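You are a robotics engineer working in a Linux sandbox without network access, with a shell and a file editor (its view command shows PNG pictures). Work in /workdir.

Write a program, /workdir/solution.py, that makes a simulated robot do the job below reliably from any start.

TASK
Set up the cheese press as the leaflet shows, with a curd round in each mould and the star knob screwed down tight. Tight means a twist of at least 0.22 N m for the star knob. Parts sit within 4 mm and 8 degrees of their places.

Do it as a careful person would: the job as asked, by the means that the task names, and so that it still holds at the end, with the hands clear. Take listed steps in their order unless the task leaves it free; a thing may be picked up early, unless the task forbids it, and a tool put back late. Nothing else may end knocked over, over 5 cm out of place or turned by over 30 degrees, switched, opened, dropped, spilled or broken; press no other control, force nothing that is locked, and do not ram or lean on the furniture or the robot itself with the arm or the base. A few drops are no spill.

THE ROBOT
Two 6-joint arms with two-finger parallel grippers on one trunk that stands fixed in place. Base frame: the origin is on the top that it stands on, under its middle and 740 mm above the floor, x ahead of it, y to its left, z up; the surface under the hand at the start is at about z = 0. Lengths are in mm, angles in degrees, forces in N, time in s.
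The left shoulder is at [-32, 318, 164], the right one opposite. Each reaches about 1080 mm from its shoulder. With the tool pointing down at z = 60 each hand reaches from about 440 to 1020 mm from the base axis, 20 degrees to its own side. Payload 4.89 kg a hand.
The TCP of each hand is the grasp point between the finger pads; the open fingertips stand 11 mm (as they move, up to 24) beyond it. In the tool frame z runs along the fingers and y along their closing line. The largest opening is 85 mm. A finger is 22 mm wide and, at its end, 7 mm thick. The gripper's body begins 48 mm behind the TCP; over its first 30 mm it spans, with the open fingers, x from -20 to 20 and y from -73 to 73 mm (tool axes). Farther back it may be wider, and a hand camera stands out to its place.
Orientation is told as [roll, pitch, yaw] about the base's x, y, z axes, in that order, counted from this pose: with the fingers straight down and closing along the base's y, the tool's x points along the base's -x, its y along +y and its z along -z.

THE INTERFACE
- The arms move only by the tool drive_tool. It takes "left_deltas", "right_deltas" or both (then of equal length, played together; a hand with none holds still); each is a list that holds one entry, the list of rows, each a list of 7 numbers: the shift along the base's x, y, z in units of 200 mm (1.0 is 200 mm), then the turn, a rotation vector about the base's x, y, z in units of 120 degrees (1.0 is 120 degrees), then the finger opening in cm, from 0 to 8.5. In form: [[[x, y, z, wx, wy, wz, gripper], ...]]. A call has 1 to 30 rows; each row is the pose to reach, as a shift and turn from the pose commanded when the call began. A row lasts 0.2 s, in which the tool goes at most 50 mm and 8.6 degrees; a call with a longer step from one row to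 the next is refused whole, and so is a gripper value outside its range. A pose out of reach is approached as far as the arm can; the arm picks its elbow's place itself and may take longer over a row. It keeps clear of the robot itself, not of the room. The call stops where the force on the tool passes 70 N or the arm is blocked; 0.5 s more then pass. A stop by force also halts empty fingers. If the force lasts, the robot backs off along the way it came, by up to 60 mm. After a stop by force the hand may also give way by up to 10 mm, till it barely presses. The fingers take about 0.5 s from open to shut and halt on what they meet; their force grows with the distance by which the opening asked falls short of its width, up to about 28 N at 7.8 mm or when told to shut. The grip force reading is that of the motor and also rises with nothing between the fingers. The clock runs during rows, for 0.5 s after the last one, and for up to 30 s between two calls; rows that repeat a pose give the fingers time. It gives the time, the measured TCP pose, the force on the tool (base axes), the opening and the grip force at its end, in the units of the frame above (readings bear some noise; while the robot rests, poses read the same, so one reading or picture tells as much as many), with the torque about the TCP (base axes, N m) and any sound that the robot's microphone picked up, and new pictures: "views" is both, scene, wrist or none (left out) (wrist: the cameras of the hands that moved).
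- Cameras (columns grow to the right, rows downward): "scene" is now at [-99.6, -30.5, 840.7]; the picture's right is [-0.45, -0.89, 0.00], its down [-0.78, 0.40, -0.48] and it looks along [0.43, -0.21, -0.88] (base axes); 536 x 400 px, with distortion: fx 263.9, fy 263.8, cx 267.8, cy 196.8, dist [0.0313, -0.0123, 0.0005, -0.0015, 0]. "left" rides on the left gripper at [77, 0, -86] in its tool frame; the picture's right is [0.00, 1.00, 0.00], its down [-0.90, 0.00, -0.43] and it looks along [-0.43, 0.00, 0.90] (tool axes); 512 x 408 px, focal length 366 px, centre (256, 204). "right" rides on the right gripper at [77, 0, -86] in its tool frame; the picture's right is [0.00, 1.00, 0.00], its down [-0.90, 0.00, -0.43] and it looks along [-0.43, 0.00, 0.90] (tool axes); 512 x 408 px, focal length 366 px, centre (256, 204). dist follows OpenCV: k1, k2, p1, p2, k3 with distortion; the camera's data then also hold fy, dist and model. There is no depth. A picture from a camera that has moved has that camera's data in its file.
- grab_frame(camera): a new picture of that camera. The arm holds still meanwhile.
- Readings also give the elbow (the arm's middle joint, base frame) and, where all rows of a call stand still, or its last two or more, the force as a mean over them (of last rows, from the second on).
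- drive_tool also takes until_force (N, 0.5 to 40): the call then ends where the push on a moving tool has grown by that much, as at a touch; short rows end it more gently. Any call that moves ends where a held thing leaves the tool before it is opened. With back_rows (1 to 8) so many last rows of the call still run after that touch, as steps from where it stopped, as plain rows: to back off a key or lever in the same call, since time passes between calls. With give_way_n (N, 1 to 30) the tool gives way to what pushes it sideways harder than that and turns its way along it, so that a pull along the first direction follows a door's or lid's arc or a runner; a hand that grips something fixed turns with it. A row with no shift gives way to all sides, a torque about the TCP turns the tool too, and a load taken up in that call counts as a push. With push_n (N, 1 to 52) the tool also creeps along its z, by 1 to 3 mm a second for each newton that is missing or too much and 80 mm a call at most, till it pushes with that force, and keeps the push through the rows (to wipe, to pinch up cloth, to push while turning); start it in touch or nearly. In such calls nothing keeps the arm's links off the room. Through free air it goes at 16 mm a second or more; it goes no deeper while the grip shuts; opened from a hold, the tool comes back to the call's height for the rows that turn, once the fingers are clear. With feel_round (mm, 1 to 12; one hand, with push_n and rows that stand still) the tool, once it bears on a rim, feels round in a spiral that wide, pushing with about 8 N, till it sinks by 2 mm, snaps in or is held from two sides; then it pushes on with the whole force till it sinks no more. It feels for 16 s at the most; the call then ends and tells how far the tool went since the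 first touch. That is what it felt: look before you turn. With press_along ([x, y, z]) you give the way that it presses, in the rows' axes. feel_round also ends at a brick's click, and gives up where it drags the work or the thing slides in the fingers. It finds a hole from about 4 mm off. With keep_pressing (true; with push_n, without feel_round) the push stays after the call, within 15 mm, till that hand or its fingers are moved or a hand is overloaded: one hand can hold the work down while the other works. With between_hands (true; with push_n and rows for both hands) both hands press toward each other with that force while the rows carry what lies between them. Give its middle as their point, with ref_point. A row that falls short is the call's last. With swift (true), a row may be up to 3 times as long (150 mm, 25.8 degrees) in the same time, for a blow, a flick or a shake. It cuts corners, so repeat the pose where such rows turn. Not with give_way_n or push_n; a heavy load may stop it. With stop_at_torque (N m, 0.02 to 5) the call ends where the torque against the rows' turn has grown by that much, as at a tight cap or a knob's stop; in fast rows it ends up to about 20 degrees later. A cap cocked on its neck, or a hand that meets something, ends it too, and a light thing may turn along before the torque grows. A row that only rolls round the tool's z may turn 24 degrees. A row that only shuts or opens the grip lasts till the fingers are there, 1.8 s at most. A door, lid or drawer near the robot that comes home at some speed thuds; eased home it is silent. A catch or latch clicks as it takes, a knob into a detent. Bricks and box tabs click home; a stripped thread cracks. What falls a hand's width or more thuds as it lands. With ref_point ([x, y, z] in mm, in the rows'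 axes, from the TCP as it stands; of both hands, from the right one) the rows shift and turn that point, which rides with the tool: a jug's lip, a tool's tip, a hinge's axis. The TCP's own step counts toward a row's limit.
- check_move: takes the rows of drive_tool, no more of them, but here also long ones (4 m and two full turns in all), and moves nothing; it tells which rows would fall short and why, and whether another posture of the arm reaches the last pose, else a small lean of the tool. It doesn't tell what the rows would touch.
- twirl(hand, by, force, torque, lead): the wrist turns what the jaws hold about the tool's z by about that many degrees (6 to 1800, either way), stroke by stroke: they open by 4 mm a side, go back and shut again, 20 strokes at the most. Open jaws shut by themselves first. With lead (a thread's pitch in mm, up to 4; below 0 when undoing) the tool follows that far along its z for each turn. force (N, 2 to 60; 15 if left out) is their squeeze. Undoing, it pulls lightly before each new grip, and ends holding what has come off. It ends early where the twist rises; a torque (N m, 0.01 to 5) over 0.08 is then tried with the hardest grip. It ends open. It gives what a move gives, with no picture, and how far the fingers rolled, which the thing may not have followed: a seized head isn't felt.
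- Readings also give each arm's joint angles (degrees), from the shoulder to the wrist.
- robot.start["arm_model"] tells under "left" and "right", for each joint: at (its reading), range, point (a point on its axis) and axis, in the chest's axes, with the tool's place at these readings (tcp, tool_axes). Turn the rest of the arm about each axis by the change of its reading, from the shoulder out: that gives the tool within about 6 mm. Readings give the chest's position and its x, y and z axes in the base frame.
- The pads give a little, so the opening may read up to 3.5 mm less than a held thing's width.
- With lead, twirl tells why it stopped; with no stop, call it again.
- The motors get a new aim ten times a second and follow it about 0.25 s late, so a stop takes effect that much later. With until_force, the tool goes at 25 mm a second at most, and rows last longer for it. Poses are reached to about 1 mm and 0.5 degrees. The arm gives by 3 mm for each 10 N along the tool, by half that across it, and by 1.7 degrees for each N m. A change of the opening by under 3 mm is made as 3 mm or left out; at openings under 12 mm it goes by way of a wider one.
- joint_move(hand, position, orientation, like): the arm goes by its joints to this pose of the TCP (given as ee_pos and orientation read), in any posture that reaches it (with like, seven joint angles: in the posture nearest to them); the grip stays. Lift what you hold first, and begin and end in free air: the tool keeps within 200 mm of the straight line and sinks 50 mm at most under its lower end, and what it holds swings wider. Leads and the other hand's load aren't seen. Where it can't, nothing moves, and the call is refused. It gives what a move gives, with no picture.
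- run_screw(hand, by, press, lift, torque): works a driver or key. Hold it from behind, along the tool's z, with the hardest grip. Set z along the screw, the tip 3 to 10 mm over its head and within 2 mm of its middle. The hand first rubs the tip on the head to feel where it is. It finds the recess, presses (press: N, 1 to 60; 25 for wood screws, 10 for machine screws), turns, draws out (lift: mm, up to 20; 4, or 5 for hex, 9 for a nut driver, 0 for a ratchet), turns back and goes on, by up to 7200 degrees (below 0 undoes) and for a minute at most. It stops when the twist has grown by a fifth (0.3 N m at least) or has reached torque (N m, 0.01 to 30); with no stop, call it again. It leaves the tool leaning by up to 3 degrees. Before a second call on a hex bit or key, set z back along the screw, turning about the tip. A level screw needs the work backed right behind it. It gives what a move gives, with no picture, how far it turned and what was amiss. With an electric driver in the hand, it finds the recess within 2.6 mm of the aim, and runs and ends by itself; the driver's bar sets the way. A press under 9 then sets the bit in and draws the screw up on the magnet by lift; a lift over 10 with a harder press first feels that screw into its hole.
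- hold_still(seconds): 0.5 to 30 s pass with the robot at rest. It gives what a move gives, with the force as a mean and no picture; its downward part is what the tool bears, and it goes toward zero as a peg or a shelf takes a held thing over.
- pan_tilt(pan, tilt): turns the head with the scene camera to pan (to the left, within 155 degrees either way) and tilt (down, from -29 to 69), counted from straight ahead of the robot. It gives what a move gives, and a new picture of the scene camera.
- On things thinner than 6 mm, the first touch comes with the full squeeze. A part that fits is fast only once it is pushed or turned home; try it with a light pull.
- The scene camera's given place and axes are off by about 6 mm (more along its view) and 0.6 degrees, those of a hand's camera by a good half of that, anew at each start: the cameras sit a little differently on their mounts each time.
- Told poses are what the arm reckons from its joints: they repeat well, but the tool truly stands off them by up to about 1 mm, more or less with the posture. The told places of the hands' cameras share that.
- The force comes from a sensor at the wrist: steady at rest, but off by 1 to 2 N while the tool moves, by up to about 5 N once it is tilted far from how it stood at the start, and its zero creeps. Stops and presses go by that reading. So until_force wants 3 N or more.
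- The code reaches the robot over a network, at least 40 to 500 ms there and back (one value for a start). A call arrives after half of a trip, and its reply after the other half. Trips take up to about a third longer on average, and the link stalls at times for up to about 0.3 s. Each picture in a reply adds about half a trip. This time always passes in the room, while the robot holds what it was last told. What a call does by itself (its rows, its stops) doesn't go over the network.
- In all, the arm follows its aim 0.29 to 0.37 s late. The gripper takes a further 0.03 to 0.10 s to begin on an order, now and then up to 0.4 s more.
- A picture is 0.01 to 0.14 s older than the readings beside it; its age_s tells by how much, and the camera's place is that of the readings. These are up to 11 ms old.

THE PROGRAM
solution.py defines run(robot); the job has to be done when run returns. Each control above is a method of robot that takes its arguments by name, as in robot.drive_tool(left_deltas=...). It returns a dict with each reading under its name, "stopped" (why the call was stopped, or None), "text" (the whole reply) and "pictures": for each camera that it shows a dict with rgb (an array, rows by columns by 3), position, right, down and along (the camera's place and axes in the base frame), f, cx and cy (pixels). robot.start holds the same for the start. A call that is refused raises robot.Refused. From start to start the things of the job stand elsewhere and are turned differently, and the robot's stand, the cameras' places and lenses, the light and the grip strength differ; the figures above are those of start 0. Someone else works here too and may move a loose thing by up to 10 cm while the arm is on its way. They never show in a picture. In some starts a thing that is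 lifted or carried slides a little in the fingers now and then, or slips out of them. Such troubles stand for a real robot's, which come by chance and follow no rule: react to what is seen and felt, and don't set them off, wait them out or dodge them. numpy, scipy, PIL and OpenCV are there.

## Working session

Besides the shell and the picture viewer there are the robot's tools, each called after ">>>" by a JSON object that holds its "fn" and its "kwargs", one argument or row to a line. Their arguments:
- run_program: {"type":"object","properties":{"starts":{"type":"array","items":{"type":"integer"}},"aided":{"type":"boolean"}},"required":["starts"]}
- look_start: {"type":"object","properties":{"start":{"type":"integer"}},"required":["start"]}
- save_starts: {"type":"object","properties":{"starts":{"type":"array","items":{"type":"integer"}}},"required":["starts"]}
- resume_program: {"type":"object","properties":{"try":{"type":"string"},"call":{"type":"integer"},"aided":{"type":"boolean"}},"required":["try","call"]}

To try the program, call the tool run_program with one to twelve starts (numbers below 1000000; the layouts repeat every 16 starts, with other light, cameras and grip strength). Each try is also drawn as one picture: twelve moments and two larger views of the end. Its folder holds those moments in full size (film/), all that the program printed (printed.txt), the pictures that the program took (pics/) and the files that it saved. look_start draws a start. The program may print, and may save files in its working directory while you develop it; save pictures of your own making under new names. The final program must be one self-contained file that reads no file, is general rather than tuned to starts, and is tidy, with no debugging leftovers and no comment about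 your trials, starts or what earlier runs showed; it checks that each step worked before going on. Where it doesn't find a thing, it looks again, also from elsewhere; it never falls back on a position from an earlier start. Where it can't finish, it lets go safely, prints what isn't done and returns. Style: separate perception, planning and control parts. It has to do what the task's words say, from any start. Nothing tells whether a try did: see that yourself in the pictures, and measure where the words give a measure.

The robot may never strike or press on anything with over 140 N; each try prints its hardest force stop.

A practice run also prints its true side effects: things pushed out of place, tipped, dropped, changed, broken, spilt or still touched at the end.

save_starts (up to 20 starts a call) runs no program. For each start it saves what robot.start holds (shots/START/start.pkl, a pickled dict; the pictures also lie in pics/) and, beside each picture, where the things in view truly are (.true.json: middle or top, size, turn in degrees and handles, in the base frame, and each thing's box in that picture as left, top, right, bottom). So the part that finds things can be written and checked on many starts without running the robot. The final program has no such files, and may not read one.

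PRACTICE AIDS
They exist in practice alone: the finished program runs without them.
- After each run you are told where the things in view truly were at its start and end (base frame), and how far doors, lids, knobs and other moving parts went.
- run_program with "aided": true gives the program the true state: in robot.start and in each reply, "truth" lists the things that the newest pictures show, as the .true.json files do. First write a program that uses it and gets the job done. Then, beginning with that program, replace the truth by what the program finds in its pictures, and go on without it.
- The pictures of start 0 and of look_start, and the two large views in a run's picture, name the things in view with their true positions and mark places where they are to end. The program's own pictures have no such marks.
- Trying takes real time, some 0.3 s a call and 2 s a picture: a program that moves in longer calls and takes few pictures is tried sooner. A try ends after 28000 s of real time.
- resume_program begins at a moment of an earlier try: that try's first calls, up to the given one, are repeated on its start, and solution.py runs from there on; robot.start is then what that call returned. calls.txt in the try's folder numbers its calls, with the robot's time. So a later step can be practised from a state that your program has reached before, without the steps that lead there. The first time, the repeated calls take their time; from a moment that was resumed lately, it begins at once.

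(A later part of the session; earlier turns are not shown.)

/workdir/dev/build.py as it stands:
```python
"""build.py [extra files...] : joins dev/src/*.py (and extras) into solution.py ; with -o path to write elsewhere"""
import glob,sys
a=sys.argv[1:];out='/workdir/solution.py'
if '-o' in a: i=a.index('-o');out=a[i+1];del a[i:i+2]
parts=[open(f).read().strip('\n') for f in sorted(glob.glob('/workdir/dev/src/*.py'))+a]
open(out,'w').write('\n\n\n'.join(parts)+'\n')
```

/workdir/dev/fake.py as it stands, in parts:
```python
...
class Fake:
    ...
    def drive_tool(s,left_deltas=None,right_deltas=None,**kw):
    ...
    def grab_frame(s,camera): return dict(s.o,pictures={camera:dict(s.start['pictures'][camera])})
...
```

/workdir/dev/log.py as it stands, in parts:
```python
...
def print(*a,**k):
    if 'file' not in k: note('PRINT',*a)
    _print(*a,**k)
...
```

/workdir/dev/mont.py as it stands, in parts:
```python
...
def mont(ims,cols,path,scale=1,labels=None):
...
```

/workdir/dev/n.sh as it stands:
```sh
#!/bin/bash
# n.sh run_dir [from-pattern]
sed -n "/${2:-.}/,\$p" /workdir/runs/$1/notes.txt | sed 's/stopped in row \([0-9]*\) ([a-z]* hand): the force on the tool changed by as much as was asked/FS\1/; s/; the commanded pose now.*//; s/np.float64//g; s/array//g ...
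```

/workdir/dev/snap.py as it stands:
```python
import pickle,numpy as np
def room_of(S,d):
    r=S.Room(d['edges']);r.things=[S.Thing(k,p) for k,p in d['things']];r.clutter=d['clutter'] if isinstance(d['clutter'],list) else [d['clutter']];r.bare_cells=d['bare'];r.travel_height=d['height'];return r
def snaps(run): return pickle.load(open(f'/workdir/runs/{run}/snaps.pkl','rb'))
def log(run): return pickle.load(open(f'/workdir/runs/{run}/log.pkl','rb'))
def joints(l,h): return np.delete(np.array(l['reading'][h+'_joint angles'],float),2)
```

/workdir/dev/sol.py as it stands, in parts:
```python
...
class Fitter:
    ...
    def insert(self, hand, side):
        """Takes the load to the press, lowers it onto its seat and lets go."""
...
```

```bash
cd /workdir/dev; cat mont.py show.py; python3 build.py -o sol.py; cat > /tmp/v.py <<'E'
import sys;sys.path.insert(0,'/workdir/dev')
import snap,cv2,numpy as np
from mont import mont
ims=[]
for a in sys.argv[1:]:
    run,ns=a.split(':');L={l['n']:l for l in snap.log(run)}
    for n in ns.split(','):
        p=list(L[int(n)]['picture'].values())[0];im=cv2.imdecode(p['rgb'],1)[...,::-1].copy()
        cv2.putText(im,f'{run} {n}',(5,15),0,0.5,(0,0,255),1);ims.append(im)
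mont(ims,3,'/workdir/view/a.png',1.0)
E
cp /tmp/v.py v.py; python3 v.py 021_start9:144,147,159 021_start17:136,139,156,160,171,177
```

```text
import sys,cv2,numpy as np
def mont(ims,cols,path,scale=1,labels=None):
    h=max(i.shape[0] for i in ims);w=max(i.shape[1] for i in ims)
    rows=(len(ims)+cols-1)//cols
    M=np.zeros((rows*h,cols*w,3),np.uint8)
    for k,i in enumerate(ims):
        if i.ndim==2: i=np.dstack([i]*3)
        r,c=divmod(k,cols); M[r*h:r*h+i.shape[0],c*w:c*w+i.shape[1]]=i
        if labels: cv2.putText(M,str(labels[k]),(c*w+4,r*h+16),0,0.55,(0,255,255),2)
    if scale!=1: M=cv2.resize(M,None,fx=scale,fy=scale,interpolation=cv2.INTER_CUBIC if scale>1 else cv2.INTER_AREA)
    cv2.imwrite(path,M)
if __name__=='__main__':
    out=sys.argv[1];cols=int(sys.argv[2]);sc=float(sys.argv[3])
    mont([cv2.imread(p) for p in sys.argv[4:]],cols,out,sc,['/'.join(p.split('/')[-3:]).replace('/pics','').replace('.png','') for p in sys.argv[4:]])
import cv2,numpy as np,json
def fileview(S,path,opening=None):
    d=json.load(open(path.replace('.png','.json')));d['rgb']=cv2.imread(path)[...,::-1].copy()
    cam,_=S.camera_of(d)
    M=np.eye(4);M[:3,:3]=S.Rotation.from_matrix(np.array([[0,1,0],[-0.9026,0,-0.4305],[-0.4305,0,0.9026]]).T).as_matrix();M[:3,3]=[77,0,-86]
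    v=S.View(d,tool=cam@S.inverse(M),opening=opening or 85.);v.raw=d['rgb'];return v
def overlay(S,v,things,others=(),zoom=4,pad=12,box=None,size=None,dots=True):
    P=[v.pixels(S.moved(t.pose,S.visible_edges(v,t,others)[0])) for t in things]
    A=np.vstack(P)
    if box is None:
        if not len(A): return np.zeros((50,50,3),np.uint8)
        box=(*np.maximum(A.min(0)-pad,0).astype(int),*(A.max(0)+pad).astype(int))
    x0,y0,x1,y1=box
    im=v.raw[y0:y1,x0:x1,::-1]
    if size: zoom=size/max(im.shape[:2])
    im=cv2.resize(im,None,fx=zoom,fy=zoom,interpolation=cv2.INTER_CUBIC)
    im=np.clip(255*(im/255.)**0.75*1.1,0,255).astype(np.uint8)
    if dots:
      for p in A: cv2.circle(im,tuple((((p-(x0,y0)+.5)*zoom-.5)*16).astype(int)),14,(0,0,255),-1,cv2.LINE_AA,4)
    return im
```

View /workdir/view/a.png

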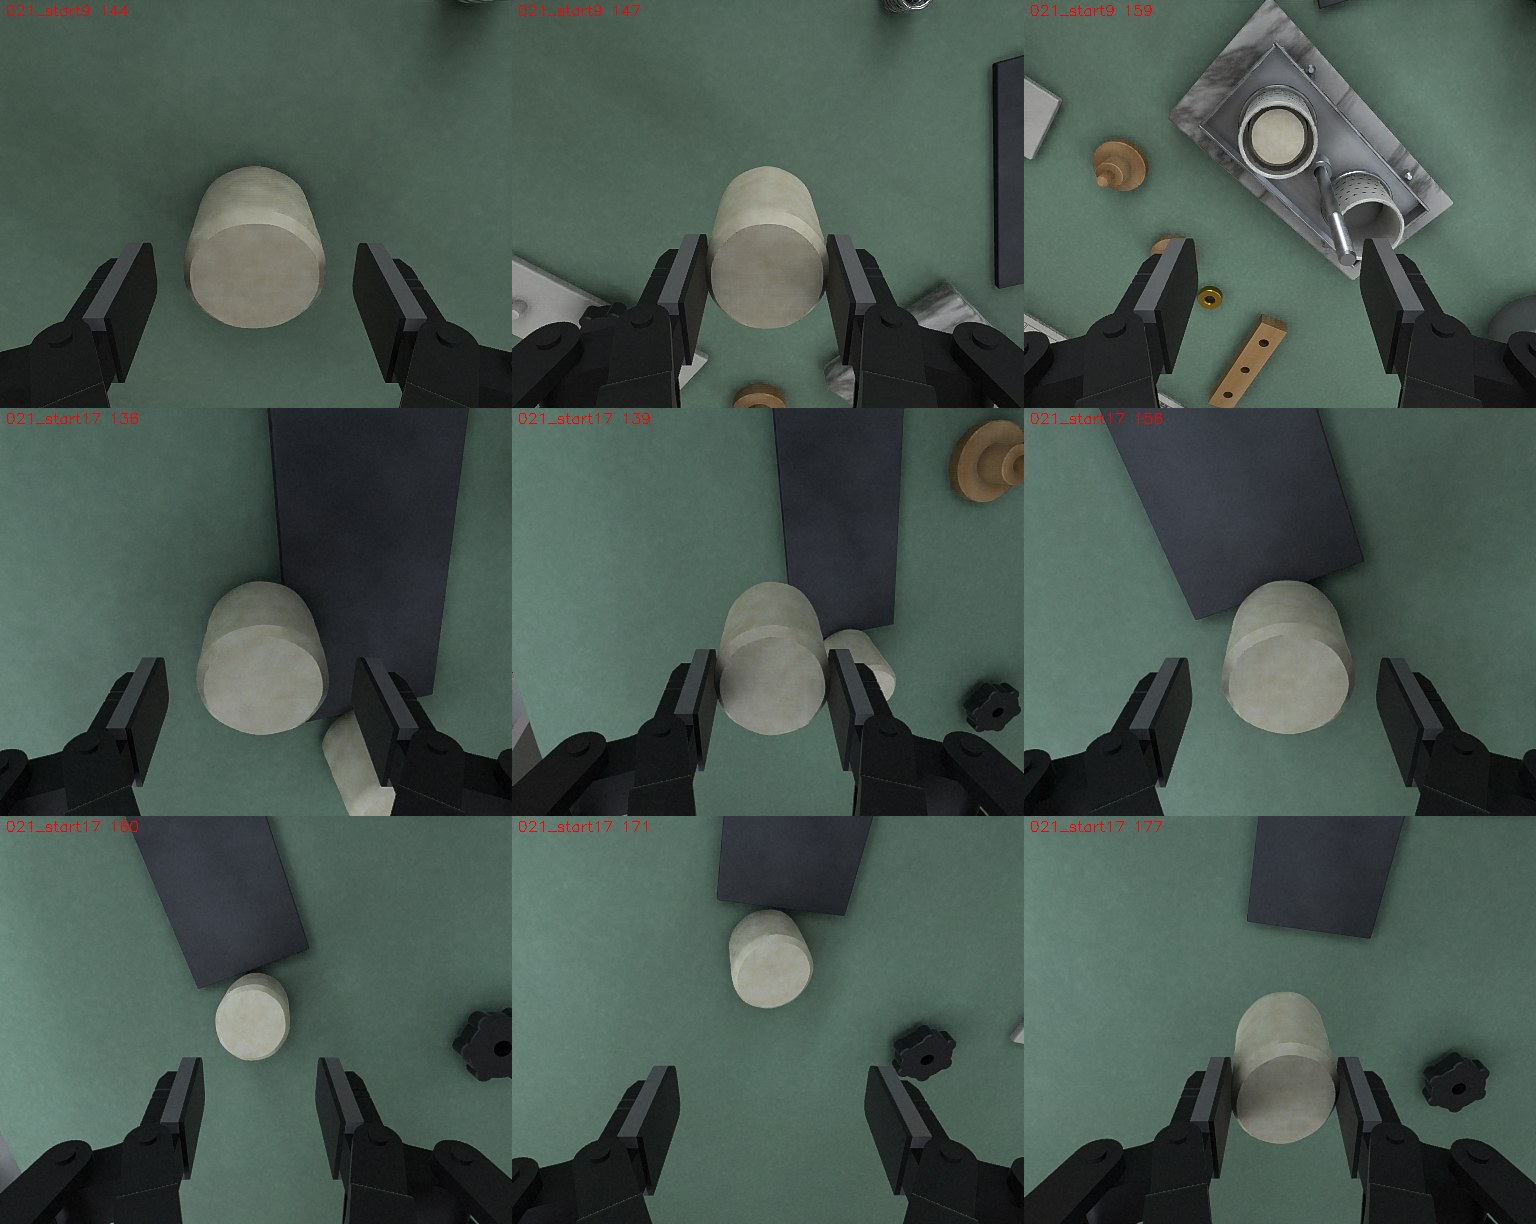

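```bash
cd /workdir; cp solution.py dev/solution_021.py; cat > solution.py <<'E'
def run(robot):
    for w in (54,51,48,45,42,39,36,33):
        o=robot.drive_tool(right_deltas=[[[0,0,0,0,0,0,w/10]]])
        print(w,o['time_s'],o['right_grip_width'],o['right_grasp_force'],o['right_wrist_force'],o['stopped'],o.get('sound'))
        o=robot.hold_still(seconds=1)
        print('   ',o['right_grip_width'],o['right_grasp_force'],o['right_wrist_force'])
        if w==39: break
E
sed -n 140,147p runs/021_start9/calls.txt
```

```text
140 356.2 s drive_tool
141 356.5 s grab_frame
142 357.8 s drive_tool
143 362.5 s drive_tool
144 362.8 s grab_frame
145 364.8 s drive_tool
146 366.9 s drive_tool
147 367.2 s grab_frame
```

>>> {"fn": "resume_program", "kwargs": {
  "try": "021_start9",
  "call": 144
}}

```text
start 9: the program ran to its end; ended at 382 s after 12 calls; force stops 0; side effects: cp curd0 is still touched; picture: runs/022_start9/film.png
truly, at the start (base frame, mm): drip pan middle [50.0, -157.0, 12.0], turned 49.0 degrees; cheese mould middle [213.0, -22.0, 28.0], turned 42.0 degrees; curd round middle [453.0, -460.0, 23.0], turned -140.0 degrees; wooden follower middle [461.0, -217.0, 26.0], turned -70.0 degrees; cheese mould middle [238.0, 131.0, 28.0], turned -41.0 degrees; wooden follower middle [422.0, -111.0, 26.0], turned 70.0 degrees; press bar middle [352.0, 54.0, 8.0], turned 62.0 degrees; press spring middle [379.0, -550.0, 15.0], turned -110.0 degrees; thrust washer middle [389.0, -53.0, 5.0], turned 56.0 degrees; star knob middle [571.0, -326.0, 19.0], turned 9.0 degrees; leaflet middle [637.0, 80.0, 133.0], turned -45.0 degrees; press base middle [271.0, -224.0, 91.0], turned -45.0 degrees
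truly, at the end (base frame, mm): drip pan middle [272.0, -224.0, 37.0], turned -46.0 degrees; cheese mould middle [308.0, -260.0, 57.0], turned 72.0 degrees; curd round middle [453.0, -460.0, 23.0], turned -140.0 degrees; wooden follower middle [461.0, -217.0, 26.0], turned -70.0 degrees; cheese mould middle [235.0, -186.0, 57.0], turned 109.0 degrees; wooden follower middle [422.0, -111.0, 26.0], turned 70.0 degrees; press bar middle [352.0, 54.0, 8.0], turned 62.0 degrees; press spring middle [379.0, -550.0, 15.0], turned -110.0 degrees; thrust washer middle [389.0, -53.0, 5.0], turned 56.0 degrees; star knob middle [571.0, -326.0, 19.0], turned 9.0 degrees; drying board middle [596.0, -305.0, 14.0], turned -37.0 degrees; press base middle [271.0, -223.0, 91.0], turned -45.0 degrees
54 364.2 54.0 0.1 [-0.2, 0.9, 0.2] None None
    54.0 0.0 [-0.2, 0.9, -0.1]
51 367.1 51.1 0.0 [-0.3, 1.0, 0.1] None None
    51.1 0.1 [0.1, 0.6, -0.2]
48 370.6 48.0 0.0 [-0.2, 0.8, -0.1] None None
    48.0 0.0 [-0.1, 0.8, 0.1]
45 374.1 44.4 1.0 [-0.3, 0.7, 1.3] None None
    44.4 1.5 [-0.5, 1.0, 1.3]
42 377.2 42.0 3.1 [-0.3, 1.1, 2.9] None None
    42.0 2.7 [-0.4, 1.2, 2.8]
39 380.3 39.6 5.8 [-0.4, 1.2, 3.6] None None
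    39.6 5.7 [-0.5, 1.4, 3.5]
```

```bash
cd /workdir; cat > solution.py <<'E'
def run(robot):
    def go(*ws):
        o=robot.drive_tool(right_deltas=[[[0,0,0,0,0,0,w/10] for w in ws]])
        print(ws,o['time_s'],o['right_grip_width'],o['right_grasp_force'],o['right_wrist_force'],o['stopped'],o.get('sound'))
    for k in range(3):
        go(51);go(46);go(42);go(68)
    for k in range(3):
        go(51);go(42);go(68)
    for k in range(2):
        go(57);go(42);go(68)
    for k in range(2):
        go(45);go(68)
    for k in range(3):
        go(41);go(68)
E
```

```text
(no output)
```

>>> {"fn": "resume_program", "kwargs": {
  "try": "021_start9",
  "call": 144
}}

```text
start 9: the program ran to its end; ended at 414 s after 37 calls; force stops 0; side effects: cp curd0 broken; picture: runs/023_start9/film.png
truly, at the start (base frame, mm): drip pan middle [50.0, -157.0, 12.0], turned 49.0 degrees; cheese mould middle [213.0, -22.0, 28.0], turned 42.0 degrees; curd round middle [453.0, -460.0, 23.0], turned -140.0 degrees; wooden follower middle [461.0, -217.0, 26.0], turned -70.0 degrees; cheese mould middle [238.0, 131.0, 28.0], turned -41.0 degrees; wooden follower middle [422.0, -111.0, 26.0], turned 70.0 degrees; press bar middle [352.0, 54.0, 8.0], turned 62.0 degrees; press spring middle [379.0, -550.0, 15.0], turned -110.0 degrees; thrust washer middle [389.0, -53.0, 5.0], turned 56.0 degrees; star knob middle [571.0, -326.0, 19.0], turned 9.0 degrees; leaflet middle [637.0, 80.0, 133.0], turned -45.0 degrees; press base middle [271.0, -224.0, 91.0], turned -45.0 degrees
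truly, at the end (base frame, mm): drip pan middle [272.0, -224.0, 37.0], turned -46.0 degrees; cheese mould middle [308.0, -260.0, 57.0], turned 72.0 degrees; curd round middle [453.0, -461.0, 23.0], turned -146.0 degrees; wooden follower middle [461.0, -217.0, 26.0], turned -70.0 degrees; cheese mould middle [235.0, -186.0, 57.0], turned 109.0 degrees; curd round middle [201.0, -434.0, 27.0], turned 143.0 degrees; wooden follower middle [422.0, -111.0, 26.0], turned 70.0 degrees; press bar middle [352.0, 54.0, 8.0], turned 62.0 degrees; press spring middle [379.0, -550.0, 15.0], turned -110.0 degrees; thrust washer middle [389.0, -53.0, 5.0], turned 56.0 degrees; star knob middle [571.0, -326.0, 19.0], turned 9.0 degrees; cheese slate middle [257.0, -442.0, 3.0], turned -75.0 degrees; drying board middle [596.0, -305.0, 14.0], turned -37.0 degrees; press base middle [271.0, -223.0, 91.0], turned -45.0 degrees
(51,) 364.3 51.1 0.1 [-0.2, 1.0, 0.1] None None
(46,) 365.8 44.4 1.3 [-0.3, 0.6, 0.6] None None
(42,) 367.1 41.5 3.2 [-0.2, 0.7, 0.7] None None
(68,) 368.3 68.0 0.1 [0.1, 0.4, -0.3] None None
(51,) 369.6 51.1 0.1 [0.2, 0.5, -0.1] None None
(46,) 371.1 44.9 1.0 [0.1, 0.6, 0.8] None None
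(42,) 372.6 43.2 1.3 [0.4, 0.3, 0.0] stopped in row 1 (right hand): the held thing left the tool; the commanded pose is now the measured one None
(68,) 373.9 68.0 0.0 [0.6, 0.5, -0.5] None None
(51,) 375.2 51.1 0.1 [0.5, 0.3, -0.3] None None
(46,) 376.5 46.0 0.0 [0.2, 0.5, -0.4] None None
(42,) 378.2 42.4 1.1 [0.7, 0.6, 0.9] None None
(68,) 379.4 68.4 0.1 [0.4, 0.6, -0.2] None None
(51,) 380.7 51.1 0.0 [0.4, 0.6, -0.3] None None
(42,) 382.5 42.4 1.8 [0.1, 0.4, 0.3] stopped in row 1 (right hand): the held thing left the tool; the commanded pose is now the measured one None
(68,) 383.7 68.4 0.0 [-0.1, 0.3, -0.2] None None
(51,) 385.0 51.1 0.1 [-0.2, 0.5, 0.1] None None
(42,) 386.5 41.5 2.1 [-0.4, 0.7, 1.2] None None
(68,) 387.8 68.4 0.1 [-0.1, 0.6, 0.2] None None
(51,) 389.1 51.6 0.1 [-0.3, 0.8, 0.2] None None
(42,) 390.6 41.5 1.7 [-0.3, 0.9, -0.1] None None
(68,) 391.9 68.4 0.1 [-0.1, 0.8, 0.0] None None
(57,) 393.2 57.6 0.0 [0.0, 0.7, -0.1] None None
(42,) 394.8 41.2 2.1 [0.0, 0.8, 0.7] None None
(68,) 396.1 68.0 0.1 [-0.2, 0.5, -0.6] None None
(57,) 397.4 57.1 0.0 [-0.2, 0.4, -0.2] None None
(42,) 398.6 41.5 1.8 [-0.1, 1.0, 1.9] None None
(68,) 399.9 68.4 0.1 [0.0, 0.9, -0.4] None None
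(45,) 401.2 45.6 0.0 [0.0, 1.0, -0.6] None None
(68,) 402.5 68.4 0.0 [-0.2, 0.8, -0.7] None None
(45,) 403.8 45.6 0.1 [0.3, 0.8, -0.5] None None
(68,) 405.1 68.4 0.0 [-0.1, 0.7, -0.5] None None
(41,) 406.9 42.4 0.3 [0.3, 0.5, -0.9] stopped in row 1 (right hand): the held thing left the tool; the commanded pose is now the measured one None
(68,) 408.3 68.0 0.0 [-0.1, 0.8, -0.6] None None
(41,) 410.0 41.5 1.4 [0.5, 0.4, -0.7] stopped in row 1 (right hand): the held thing left the tool; the commanded pose is now the measured one None
(68,) 411.3 68.4 0.0 [-0.1, 0.6, -0.6] None None
(41,) 412.7 40.4 1.6 [0.4, 0.3, -0.2] None None
(68,) 414.0 68.0 0.1 [0.3, 0.2, -0.9] None None
```

```bash
cd /workdir; cat > dev/xg.sh <<'E'
#!/bin/bash
cat > /workdir/solution.py <<F
def run(robot):
    def go(*ws,dz=0,say=True):
        o=robot.drive_tool(right_deltas=[[[0,0,dz/200,0,0,0,w/10] for w in ws]])
        if say: print(ws,o['right_ee_pos'][2],o['right_grip_width'],o['right_grasp_force'],o['right_wrist_force'][2],'LEFT' if o['stopped'] else '',end=' | ')
$(cat)
F
E
chmod +x dev/xg.sh; dev/xg.sh <<'E'
    go(68,dz=2.5)
    for k in range(6):
        go(41);go(68,say=False)
E
```

```text
(no output)
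```

>>> {"fn": "resume_program", "kwargs": {
  "try": "021_start9",
  "call": 144
}}

```text
start 9: the program ran to its end; ended at 381 s after 13 calls; force stops 0; side effects: none; picture: runs/024_start9/film.png
truly, at the start (base frame, mm): drip pan middle [50.0, -157.0, 12.0], turned 49.0 degrees; cheese mould middle [213.0, -22.0, 28.0], turned 42.0 degrees; curd round middle [453.0, -460.0, 23.0], turned -140.0 degrees; wooden follower middle [461.0, -217.0, 26.0], turned -70.0 degrees; cheese mould middle [238.0, 131.0, 28.0], turned -41.0 degrees; wooden follower middle [422.0, -111.0, 26.0], turned 70.0 degrees; press bar middle [352.0, 54.0, 8.0], turned 62.0 degrees; press spring middle [379.0, -550.0, 15.0], turned -110.0 degrees; thrust washer middle [389.0, -53.0, 5.0], turned 56.0 degrees; star knob middle [571.0, -326.0, 19.0], turned 9.0 degrees; leaflet middle [637.0, 80.0, 133.0], turned -45.0 degrees; press base middle [271.0, -224.0, 91.0], turned -45.0 degrees
truly, at the end (base frame, mm): drip pan middle [272.0, -224.0, 37.0], turned -46.0 degrees; cheese mould middle [308.0, -260.0, 57.0], turned 72.0 degrees; curd round middle [453.0, -460.0, 23.0], turned -143.0 degrees; wooden follower middle [461.0, -217.0, 26.0], turned -70.0 degrees; cheese mould middle [235.0, -186.0, 57.0], turned 109.0 degrees; curd round middle [201.0, -434.0, 27.0], turned 143.0 degrees; wooden follower middle [422.0, -111.0, 26.0], turned 70.0 degrees; press bar middle [352.0, 54.0, 8.0], turned 62.0 degrees; press spring middle [379.0, -550.0, 15.0], turned -110.0 degrees; thrust washer middle [389.0, -53.0, 5.0], turned 56.0 degrees; star knob middle [571.0, -326.0, 19.0], turned 9.0 degrees; cheese slate middle [257.0, -442.0, 3.0], turned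 -75.0 degrees; drying board middle [596.0, -305.0, 14.0], turned -37.0 degrees; press base middle [271.0, -223.0, 91.0], turned -45.0 degrees
(68,) 57.5 68.0 0.1 -1.1  | (41,) 58.6 40.0 5.1 0.9  | (41,) 59.0 40.4 4.2 2.7  | (41,) 58.8 42.0 3.1 2.5  | (41,) 58.7 41.5 3.4 1.9  | (41,) 59.2 39.6 5.8 2.7  | (41,) 58.7 40.8 4.2 1.5  |
```

```bash
cd /workdir; dev/xg.sh <<'E'
    go(68,dz=-8)
    for k in range(6):
        go(41);go(68,say=False)
E
```

```text
(no output)
```

>>> {"fn": "resume_program", "kwargs": {
  "try": "021_start9",
  "call": 144
}}

```text
start 9: the program ran to its end; ended at 381 s after 13 calls; force stops 0; side effects: cp curd0 broken; picture: runs/025_start9/film.png
truly, at the start (base frame, mm): drip pan middle [50.0, -157.0, 12.0], turned 49.0 degrees; cheese mould middle [213.0, -22.0, 28.0], turned 42.0 degrees; curd round middle [453.0, -460.0, 23.0], turned -140.0 degrees; wooden follower middle [461.0, -217.0, 26.0], turned -70.0 degrees; cheese mould middle [238.0, 131.0, 28.0], turned -41.0 degrees; wooden follower middle [422.0, -111.0, 26.0], turned 70.0 degrees; press bar middle [352.0, 54.0, 8.0], turned 62.0 degrees; press spring middle [379.0, -550.0, 15.0], turned -110.0 degrees; thrust washer middle [389.0, -53.0, 5.0], turned 56.0 degrees; star knob middle [571.0, -326.0, 19.0], turned 9.0 degrees; leaflet middle [637.0, 80.0, 133.0], turned -45.0 degrees; press base middle [271.0, -224.0, 91.0], turned -45.0 degrees
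truly, at the end (base frame, mm): drip pan middle [272.0, -224.0, 37.0], turned -46.0 degrees; cheese mould middle [308.0, -260.0, 57.0], turned 72.0 degrees; curd round middle [452.0, -460.0, 23.0], turned -142.0 degrees; wooden follower middle [461.0, -217.0, 26.0], turned -70.0 degrees; cheese mould middle [235.0, -186.0, 57.0], turned 109.0 degrees; curd round middle [201.0, -434.0, 27.0], turned 143.0 degrees; wooden follower middle [422.0, -111.0, 26.0], turned 70.0 degrees; press bar middle [352.0, 54.0, 8.0], turned 62.0 degrees; thrust washer middle [389.0, -53.0, 5.0], turned 56.0 degrees; star knob middle [571.0, -326.0, 19.0], turned 9.0 degrees; cheese slate middle [257.0, -442.0, 3.0], turned -75.0 degrees; drying board middle [596.0, -305.0, 14.0], turned -37.0 degrees; press base middle [271.0, -223.0, 91.0], turned -45.0 degrees
(68,) 47.7 68.0 0.1 -0.8  | (41,) 46.9 42.0 1.5 -0.8 LEFT | (41,) 47.7 41.2 2.1 1.6  | (41,) 47.1 40.8 2.7 -0.2  | (41,) 47.7 40.4 2.2 0.1  | (41,) 46.6 42.0 1.0 -1.3 LEFT | (41,) 46.9 41.2 1.2 0.3  |
```

```bash
cd /workdir; dev/n.sh 013_start8 "STEP curd" 200 | head -20; dev/xg.sh <<'E'
    go(68,dz=-3)
    for k in range(6):
        go(50,say=False);go(45);go(68,say=False)
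    print()
    for k in range(6):
        go(44.5);go(68,say=False)
    print()
    for k in range(6):
        go(50,say=False);go(47);go(43.8);go(68,say=False)
E
```

```text
136@363 STEP curd
136@363 plan curd right 0 -1 17 74
136@363 rest left [-160. -5. 40. 35. 90. -67.6] 31
140@376 locate curd [(0.82)]
140@376 hover curd 0.9 [104.1 94.7 -0.2] 0.0
143@383 down 0.81 [-0.4 0.2 -0.4]
144@385 grip {} z 56.6 F [-0.1, 1.0, 0.9] T [-0.12, 0.0, 0.02] w 44.9 2.1 
147@388 held 0.25 0.59 [-2.9 -0.5 1.2] [1. -1. -0.] 44.9
149@392 held 0.26 0.57 [-0.6 0.2 1.7] [-0.3 -0.6 -0. ] 44.9
149@392 guides [0.9] [([-0.2, -0.1, 0.2])]
150@394 play {} z 260.4 F [0.2, 0.1, -0.7] T [0.01, 0.04, 0.01] w 44.9 1.0 stopped in row 1 (right hand): the held thing left the tool; the commanded pose is now the measured one 
150@394 PRINT Not done: the right arm was stopped: stopped in row 1 (right hand): the held thing left the tool; the commanded pose is now the measured one.
```

>>> {"fn": "resume_program", "kwargs": {
  "try": "021_start9",
  "call": 144
}}

```text
start 9: the program ran to its end; ended at 438 s after 55 calls; force stops 0; side effects: none; picture: runs/026_start9/film.png
truly, at the start (base frame, mm): drip pan middle [50.0, -157.0, 12.0], turned 49.0 degrees; cheese mould middle [213.0, -22.0, 28.0], turned 42.0 degrees; curd round middle [453.0, -460.0, 23.0], turned -140.0 degrees; wooden follower middle [461.0, -217.0, 26.0], turned -70.0 degrees; cheese mould middle [238.0, 131.0, 28.0], turned -41.0 degrees; wooden follower middle [422.0, -111.0, 26.0], turned 70.0 degrees; press bar middle [352.0, 54.0, 8.0], turned 62.0 degrees; press spring middle [379.0, -550.0, 15.0], turned -110.0 degrees; thrust washer middle [389.0, -53.0, 5.0], turned 56.0 degrees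; star knob middle [571.0, -326.0, 19.0], turned 9.0 degrees; leaflet middle [637.0, 80.0, 133.0], turned -45.0 degrees; press base middle [271.0, -224.0, 91.0], turned -45.0 degrees
truly, at the end (base frame, mm): drip pan middle [272.0, -224.0, 37.0], turned -46.0 degrees; cheese mould middle [308.0, -260.0, 57.0], turned 72.0 degrees; curd round middle [453.0, -460.0, 23.0], turned -146.0 degrees; wooden follower middle [461.0, -217.0, 26.0], turned -70.0 degrees; cheese mould middle [235.0, -186.0, 57.0], turned 109.0 degrees; curd round middle [201.0, -434.0, 27.0], turned 143.0 degrees; wooden follower middle [422.0, -111.0, 26.0], turned 70.0 degrees; press bar middle [352.0, 54.0, 8.0], turned 62.0 degrees; press spring middle [379.0, -550.0, 15.0], turned -110.0 degrees; thrust washer middle [389.0, -53.0, 5.0], turned 56.0 degrees; star knob middle [571.0, -326.0, 19.0], turned 9.0 degrees; cheese slate middle [257.0, -442.0, 3.0], turned -75.0 degrees; drying board middle [596.0, -305.0, 14.0], turned -37.0 degrees; press base middle [271.0, -223.0, 91.0], turned -45.0 degrees
(68,) 52.3 68.0 0.1 -0.2  | (45,) 52.8 43.9 1.9 0.9  | (45,) 53.1 45.1 0.6 0.9  | (45,) 52.9 44.4 1.2 0.4  | (45,) 52.7 44.4 0.4 1.4  | (45,) 53.0 44.4 1.1 0.3  | (45,) 53.4 43.9 2.6 2.5  | 
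(44.5,) 52.5 44.4 1.5 0.3  | (44.5,) 52.9 44.4 1.1 0.9  | (44.5,) 52.4 44.9 1.4 0.1  | (44.5,) 52.9 43.9 1.5 -0.1  | (44.5,) 53.1 43.9 2.2 1.3  | (44.5,) 52.7 45.1 0.0 -0.3 LEFT | 
(47,) 52.6 47.5 0.0 -0.2  | (43.8,) 52.9 43.9 1.2 1.2  | (47,) 52.8 46.8 0.1 0.0  | (43.8,) 53.3 43.2 2.4 1.5  | (47,) 52.9 46.8 0.1 0.2  | (43.8,) 53.0 43.2 1.7 0.8  | (47,) 52.1 47.2 0.2 0.6  | (43.8,) 52.4 43.6 1.9 1.3  | (47,) 52.3 47.2 0.0 0.3  | (43.8,) 52.6 42.8 1.3 1.2  | (47,) 52.5 46.8 0.1 0.3  | (43.8,) 52.8 42.8 1.2 1.2  |
```

```bash
cd /workdir; dev/xg.sh <<'E'
    go(68,dz=1.5)
    def mv(w,pts):
        o=robot.drive_tool(right_deltas=[[[x/200,y/200,z/200,0,0,a/120,w/10] for x,y,z,a in pts]])
        print('  mv',o['right_ee_pos'][2],o['right_grip_width'],o['right_grasp_force'],o['right_wrist_force'][2],'LEFT' if o['stopped'] else '',end=' | ')
    import cv2
    for ws in ((47,43.8),(47,43.8),(44.5,),(44.5,),(46,),(46,)):
        for w in ws: go(w)
        mv(w,[(0,0,18*k,0) for k in range(1,6)])
        for k in range(3):
            mv(w,[(0,0,45,0),(0,0,90,0),(0,0,45,0),(0,0,0,0),(45,0,0,8),(0,0,0,0),(0,45,0,-8),(0,0,0,0)])
        p=robot.grab_frame(camera='right')
        mv(w,[(0,0,-18*k,0) for k in range(1,6)])
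        go(68,say=False);print()
E
```

```text
(no output)
```

>>> {"fn": "resume_program", "kwargs": {
  "try": "021_start9",
  "call": 144
}}

```text
start 9: the program ran to its end; ended at 463 s after 51 calls; force stops 1, the hardest at 70 N; side effects: cp curd0 broken; picture: runs/027_start9/film.png
truly, at the start (base frame, mm): drip pan middle [50.0, -157.0, 12.0], turned 49.0 degrees; cheese mould middle [213.0, -22.0, 28.0], turned 42.0 degrees; curd round middle [453.0, -460.0, 23.0], turned -140.0 degrees; wooden follower middle [461.0, -217.0, 26.0], turned -70.0 degrees; cheese mould middle [238.0, 131.0, 28.0], turned -41.0 degrees; wooden follower middle [422.0, -111.0, 26.0], turned 70.0 degrees; press bar middle [352.0, 54.0, 8.0], turned 62.0 degrees; press spring middle [379.0, -550.0, 15.0], turned -110.0 degrees; thrust washer middle [389.0, -53.0, 5.0], turned 56.0 degrees; star knob middle [571.0, -326.0, 19.0], turned 9.0 degrees; leaflet middle [637.0, 80.0, 133.0], turned -45.0 degrees; press base middle [271.0, -224.0, 91.0], turned -45.0 degrees
truly, at the end (base frame, mm): drip pan middle [272.0, -224.0, 37.0], turned -46.0 degrees; cheese mould middle [308.0, -260.0, 57.0], turned 72.0 degrees; curd round middle [453.0, -464.0, 19.0], turned -96.0 degrees; wooden follower middle [461.0, -217.0, 26.0], turned -70.0 degrees; cheese mould middle [235.0, -186.0, 57.0], turned 109.0 degrees; curd round middle [201.0, -434.0, 27.0], turned 143.0 degrees; wooden follower middle [422.0, -111.0, 26.0], turned 70.0 degrees; press bar middle [352.0, 54.0, 8.0], turned 62.0 degrees; press spring middle [379.0, -550.0, 15.0], turned -110.0 degrees; thrust washer middle [389.0, -53.0, 5.0], turned 56.0 degrees; star knob middle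 [571.0, -326.0, 19.0], turned 9.0 degrees; cheese slate middle [257.0, -442.0, 3.0], turned -75.0 degrees; drying board middle [596.0, -305.0, 14.0], turned -37.0 degrees; press base middle [271.0, -223.0, 91.0], turned -45.0 degrees
(68,) 56.5 68.0 0.1 -0.6  | (47,) 56.7 47.5 0.0 -0.5 LEFT | (43.8,) 56.5 45.1 0.8 -0.8 LEFT |   mv 102.3 43.6 0.0 -1.4 LEFT |   mv 102.6 43.6 0.1 -1.1  |   mv 102.7 43.6 0.0 -0.7  |   mv 102.4 43.6 0.0 -0.7  |   mv 22.8 49.2 6.9 25.1  | 
(47,) 25.1 51.1 1.7 3.8  | (43.8,) 25.2 48.0 0.5 3.5  |   mv 102.0 43.9 0.0 -1.4  |   mv 102.3 43.9 0.0 -0.5  |   mv 102.1 43.9 0.1 -0.7  |   mv 102.4 43.9 0.1 -1.2  |   mv 22.8 49.2 4.9 26.7  | 
(44.5,) 25.2 48.8 1.1 3.9  |   mv 102.4 45.1 0.1 -0.8  |   mv 102.5 45.1 0.1 -0.5  |   mv 102.6 45.1 0.0 -0.8  |   mv 102.5 45.1 0.1 -1.1  |   mv 22.6 48.8 6.3 27.1  | 
(44.5,) 25.6 48.8 0.5 4.0  |   mv 102.6 44.9 0.0 -1.2  |   mv 102.2 44.9 0.0 -0.3  |   mv 101.7 44.9 0.0 -0.5  |   mv 102.5 44.9 0.0 -0.2  |   mv 52.8 46.0 0.7 1.8 LEFT | 
(46,) 52.2 46.0 0.1 -0.5  |   mv 142.4 46.0 0.0 -1.1  |   mv 142.6 46.0 0.0 -0.5  |   mv 142.5 46.0 0.1 -0.6  |   mv 142.4 46.0 0.0 -0.7  |   mv 52.6 46.0 0.0 -0.3  | 
(46,) 52.7 46.0 0.0 -0.4  |   mv 142.7 46.0 0.0 -1.3  |   mv 142.7 46.0 0.1 -0.5  |   mv 143.1 46.0 0.1 -0.5  |   mv 142.5 46.0 0.0 -0.1  |   mv 52.9 46.0 0.0 0.1  |
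```

```bash
cd /workdir; cat > dev/xg.sh <<'E'
#!/bin/bash
cat > /workdir/solution.py <<F
def run(robot):
    H='${1:-right}'
    def go(*ws,dz=0,say=True):
        o=robot.drive_tool(**{H+'_deltas':[[[0,0,dz/200,0,0,0,w/10] for w in ws]]})
        if say or o['stopped']: print(o[H+'_grip_width'],o[H+'_grasp_force'],'LEFT' if o['stopped'] else '',end='| ')
        return o
$(cat)
F
E
dev/xg.sh <<'E'
    go(68,dz=-1.5)
    for k in range(14):
        go(51,say=False);go(48,say=False);go(45,say=False);go(42);go(57,say=False)
E
```

```text
(no output)
```

>>> {"fn": "resume_program", "kwargs": {
  "try": "021_start9",
  "call": 144
}}

```text
start 9: the program ran to its end; ended at 463 s after 71 calls; force stops 0; side effects: none; picture: runs/028_start9/film.png
truly, at the start (base frame, mm): drip pan middle [50.0, -157.0, 12.0], turned 49.0 degrees; cheese mould middle [213.0, -22.0, 28.0], turned 42.0 degrees; curd round middle [453.0, -460.0, 23.0], turned -140.0 degrees; wooden follower middle [461.0, -217.0, 26.0], turned -70.0 degrees; cheese mould middle [238.0, 131.0, 28.0], turned -41.0 degrees; wooden follower middle [422.0, -111.0, 26.0], turned 70.0 degrees; press bar middle [352.0, 54.0, 8.0], turned 62.0 degrees; press spring middle [379.0, -550.0, 15.0], turned -110.0 degrees; thrust washer middle [389.0, -53.0, 5.0], turned 56.0 degrees; star knob middle [571.0, -326.0, 19.0], turned 9.0 degrees; leaflet middle [637.0, 80.0, 133.0], turned -45.0 degrees; press base middle [271.0, -224.0, 91.0], turned -45.0 degrees
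truly, at the end (base frame, mm): drip pan middle [272.0, -224.0, 37.0], turned -46.0 degrees; cheese mould middle [308.0, -260.0, 57.0], turned 72.0 degrees; curd round middle [454.0, -461.0, 23.0], turned -147.0 degrees; wooden follower middle [461.0, -217.0, 26.0], turned -70.0 degrees; cheese mould middle [235.0, -186.0, 57.0], turned 109.0 degrees; curd round middle [201.0, -434.0, 27.0], turned 143.0 degrees; wooden follower middle [422.0, -111.0, 26.0], turned 70.0 degrees; press bar middle [352.0, 54.0, 8.0], turned 62.0 degrees; press spring middle [379.0, -550.0, 15.0], turned -110.0 degrees; thrust washer middle [389.0, -53.0, 5.0], turned 56.0 degrees; star knob middle [571.0, -326.0, 19.0], turned 9.0 degrees; cheese slate middle [257.0, -442.0, 3.0], turned -75.0 degrees; drying board middle [596.0, -305.0, 14.0], turned -37.0 degrees; press base middle [271.0, -223.0, 91.0], turned -45.0 degrees
68.0 0.1 | 42.0 2.3 | 42.0 3.1 | 41.5 3.4 | 46.0 0.8 LEFT| 41.5 3.2 | 41.2 3.2 | 45.6 0.1 LEFT| 41.2 2.7 | 41.2 3.5 | 45.6 1.6 LEFT| 41.2 3.1 | 43.9 9.9 LEFT| 43.2 0.2 LEFT| 41.2 1.1 | 42.8 0.6 LEFT| 43.2 0.0 LEFT| 41.2 1.7 |
```

```bash
cd /workdir; dev/n.sh 021_start8 "STEP curd" 200 | head -8;  dev/xg.sh <<'E'
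    for k in range(5):
        go(41);go(68,say=False)
    print()
    for dz in (-1.5,-1.5,-2,-3):
        o=go(68,dz=dz,say=False);print(o['right_ee_pos'][2],end=': ')
        for k in range(5):
            go(41);go(68,say=False)
        print()
E
```

```text
133@350 STEP curd
133@350 plan curd right 0 -1 17 73
133@350 rest left [-160. -22. 62. 40. 90. -5.] 32
137@362 locate curd [[0.79, 0.79]]
137@362 hover curd 0.8 [103.9 95.3 -0.3] 0.0
140@369 down 0.81 [0.4 -0.6 0.3]
141@371 grip {} z 56.8 F [-0.2, 0.5, 1.8] T [-0.04, -0.02, -0.01] w 42.0 3.5 
143@374 held [0.76, 0.67] 2 0.76 [-0.8 -1. 0. ] [-0. 0. 0.] 42.0
```

>>> {"fn": "resume_program", "kwargs": {
  "try": "021_start8",
  "call": 140
}}

```text
start 8: the program ran to its end; ended at 451 s after 54 calls; force stops 0; side effects: none; picture: runs/029_start8/film.png
truly, at the start (base frame, mm): drip pan middle [248.0, 253.0, 12.0], turned 4.0 degrees; cheese mould middle [238.0, 366.0, 28.0], turned 82.0 degrees; curd round middle [125.0, -177.0, 29.0], turned -91.0 degrees; wooden follower middle [102.0, 14.0, 26.0], turned -83.0 degrees; cheese mould middle [467.0, 245.0, 28.0], turned -91.0 degrees; curd round middle [105.0, 95.0, 23.0], turned 159.0 degrees; wooden follower middle [260.0, -179.0, 26.0], turned -89.0 degrees; press bar middle [436.0, 36.0, 8.0], turned -145.0 degrees; press spring middle [357.0, -85.0, 15.0], turned 29.0 degrees; thrust washer middle [525.0, -255.0, 5.0], turned 8.0 degrees; star knob middle [268.0, -306.0, 11.0], turned -139.0 degrees; leaflet middle [672.0, 103.0, 133.0], turned -78.0 degrees; mortar middle [769.0, -545.0, 45.0], turned -20.0 degrees; drying board middle [354.0, -220.0, 14.0], turned -90.0 degrees
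truly, at the end (base frame, mm): drip pan middle [235.0, 50.0, 37.0], turned -90.0 degrees; cheese mould middle [235.0, -2.0, 57.0], turned -143.0 degrees; wooden follower middle [102.0, 14.0, 26.0], turned -83.0 degrees; curd round middle [105.0, 95.0, 23.0], turned 154.0 degrees; wooden follower middle [260.0, -179.0, 26.0], turned -89.0 degrees; press bar middle [436.0, 36.0, 8.0], turned -145.0 degrees; thrust washer middle [525.0, -255.0, 5.0], turned 8.0 degrees; press base middle [234.0, 50.0, 91.0], turned -90.0 degrees; cheese slate middle [147.0, -193.0, 3.0], turned -100.0 degrees
42.0 3.5 | 42.0 2.5 | 42.0 3.7 | 42.0 3.6 | 42.0 3.1 | 
55.1: 42.0 2.9 | 42.0 2.8 | 41.7 3.2 | 41.7 2.6 | 41.7 3.1 | 
53.1: 41.1 3.2 | 42.0 2.9 | 42.0 2.8 | 42.0 3.1 | 42.0 3.6 | 
50.9: 41.7 3.4 | 41.7 3.0 | 41.7 4.0 | 42.3 3.1 | 42.0 2.9 | 
48.3: 42.0 2.6 | 42.0 3.2 | 41.7 2.8 | 42.0 3.3 | 42.0 2.8 |
```

```bash
cd /workdir; cat > /tmp/body <<'E'
    import numpy as np
    o=go(68,dz=DZ);z0=o['right_ee_pos'][2]
    def to(w,z):
        for _ in range(4):
            o=go(w,say=False) if False else robot.hold_still(seconds=0.5)
            d=z-o['right_ee_pos'][2];n=int(abs(d)/18)+1
            o=robot.drive_tool(right_deltas=[[[0,0,d*(k+1)/n/200,0,0,0,w/10] for k in range(n)]],**({'until_force':5} if d<0 else {}))
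            if not o['stopped']: break
            print('stop',o['stopped'][30:60],o['right_ee_pos'][2],o['right_grip_width'],o['right_grasp_force'],end='| ')
        return o
    for k in range(7):
        for w in (51,48,45): go(w,say=False)
        for _ in range(3):
            o=go(42)
            if not o['stopped']: break
        o=to(42,z0+100)
        o=robot.drive_tool(right_deltas=[[[x/200,y/200,z/200,0,0,a/120,4.2] for x,y,z,a in [(0,0,45,0),(0,0,90,0),(0,0,45,0),(0,0,0,0),(45,0,0,8),(0,0,0,0),(0,45,0,-8),(0,0,0,0)]]])
        print('carried',o['right_grip_width'],o['right_grasp_force'],o['stopped'])
        if o['right_grasp_force']<0.3: return
        to(42,z0+1);go(57,say=False);to(57,z0)
E
sed 's/DZ/1.5/' /tmp/body | dev/xg.sh
```

```text
(no output)
```

>>> {"fn": "resume_program", "kwargs": {
  "try": "021_start9",
  "call": 144
}}

```text
start 9: the program ran to its end; ended at 515 s after 86 calls; force stops 0; side effects: none; picture: runs/030_start9/film.png
truly, at the start (base frame, mm): drip pan middle [50.0, -157.0, 12.0], turned 49.0 degrees; cheese mould middle [213.0, -22.0, 28.0], turned 42.0 degrees; curd round middle [453.0, -460.0, 23.0], turned -140.0 degrees; wooden follower middle [461.0, -217.0, 26.0], turned -70.0 degrees; cheese mould middle [238.0, 131.0, 28.0], turned -41.0 degrees; wooden follower middle [422.0, -111.0, 26.0], turned 70.0 degrees; press bar middle [352.0, 54.0, 8.0], turned 62.0 degrees; press spring middle [379.0, -550.0, 15.0], turned -110.0 degrees; thrust washer middle [389.0, -53.0, 5.0], turned 56.0 degrees; star knob middle [571.0, -326.0, 19.0], turned 9.0 degrees; leaflet middle [637.0, 80.0, 133.0], turned -45.0 degrees; press base middle [271.0, -224.0, 91.0], turned -45.0 degrees
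truly, at the end (base frame, mm): drip pan middle [272.0, -224.0, 37.0], turned -46.0 degrees; cheese mould middle [308.0, -260.0, 57.0], turned 72.0 degrees; curd round middle [452.0, -459.0, 23.0], turned -146.0 degrees; wooden follower middle [461.0, -217.0, 26.0], turned -70.0 degrees; cheese mould middle [235.0, -186.0, 57.0], turned 109.0 degrees; curd round middle [201.0, -434.0, 27.0], turned 143.0 degrees; wooden follower middle [422.0, -111.0, 26.0], turned 70.0 degrees; press bar middle [352.0, 54.0, 8.0], turned 62.0 degrees; press spring middle [379.0, -550.0, 15.0], turned -110.0 degrees; thrust washer middle [389.0, -53.0, 5.0], turned 56.0 degrees; star knob middle [571.0, -326.0, 19.0], turned 9.0 degrees; cheese slate middle [257.0, -442.0, 3.0], turned -75.0 degrees; drying board middle [596.0, -305.0, 14.0], turned -37.0 degrees; press base middle [271.0, -223.0, 91.0], turned -45.0 degrees
68.0 0.1 | 42.0 3.0 | carried 42.0 2.6 None
42.0 2.9 | carried 42.0 2.6 None
42.0 3.0 | carried 42.0 2.4 None
42.8 1.8 LEFT| 42.4 1.4 | carried 42.4 0.8 None
40.8 2.1 | carried 40.8 1.7 None
41.2 1.9 | carried 41.2 2.2 None
41.5 2.0 | carried 41.5 1.1 None
```

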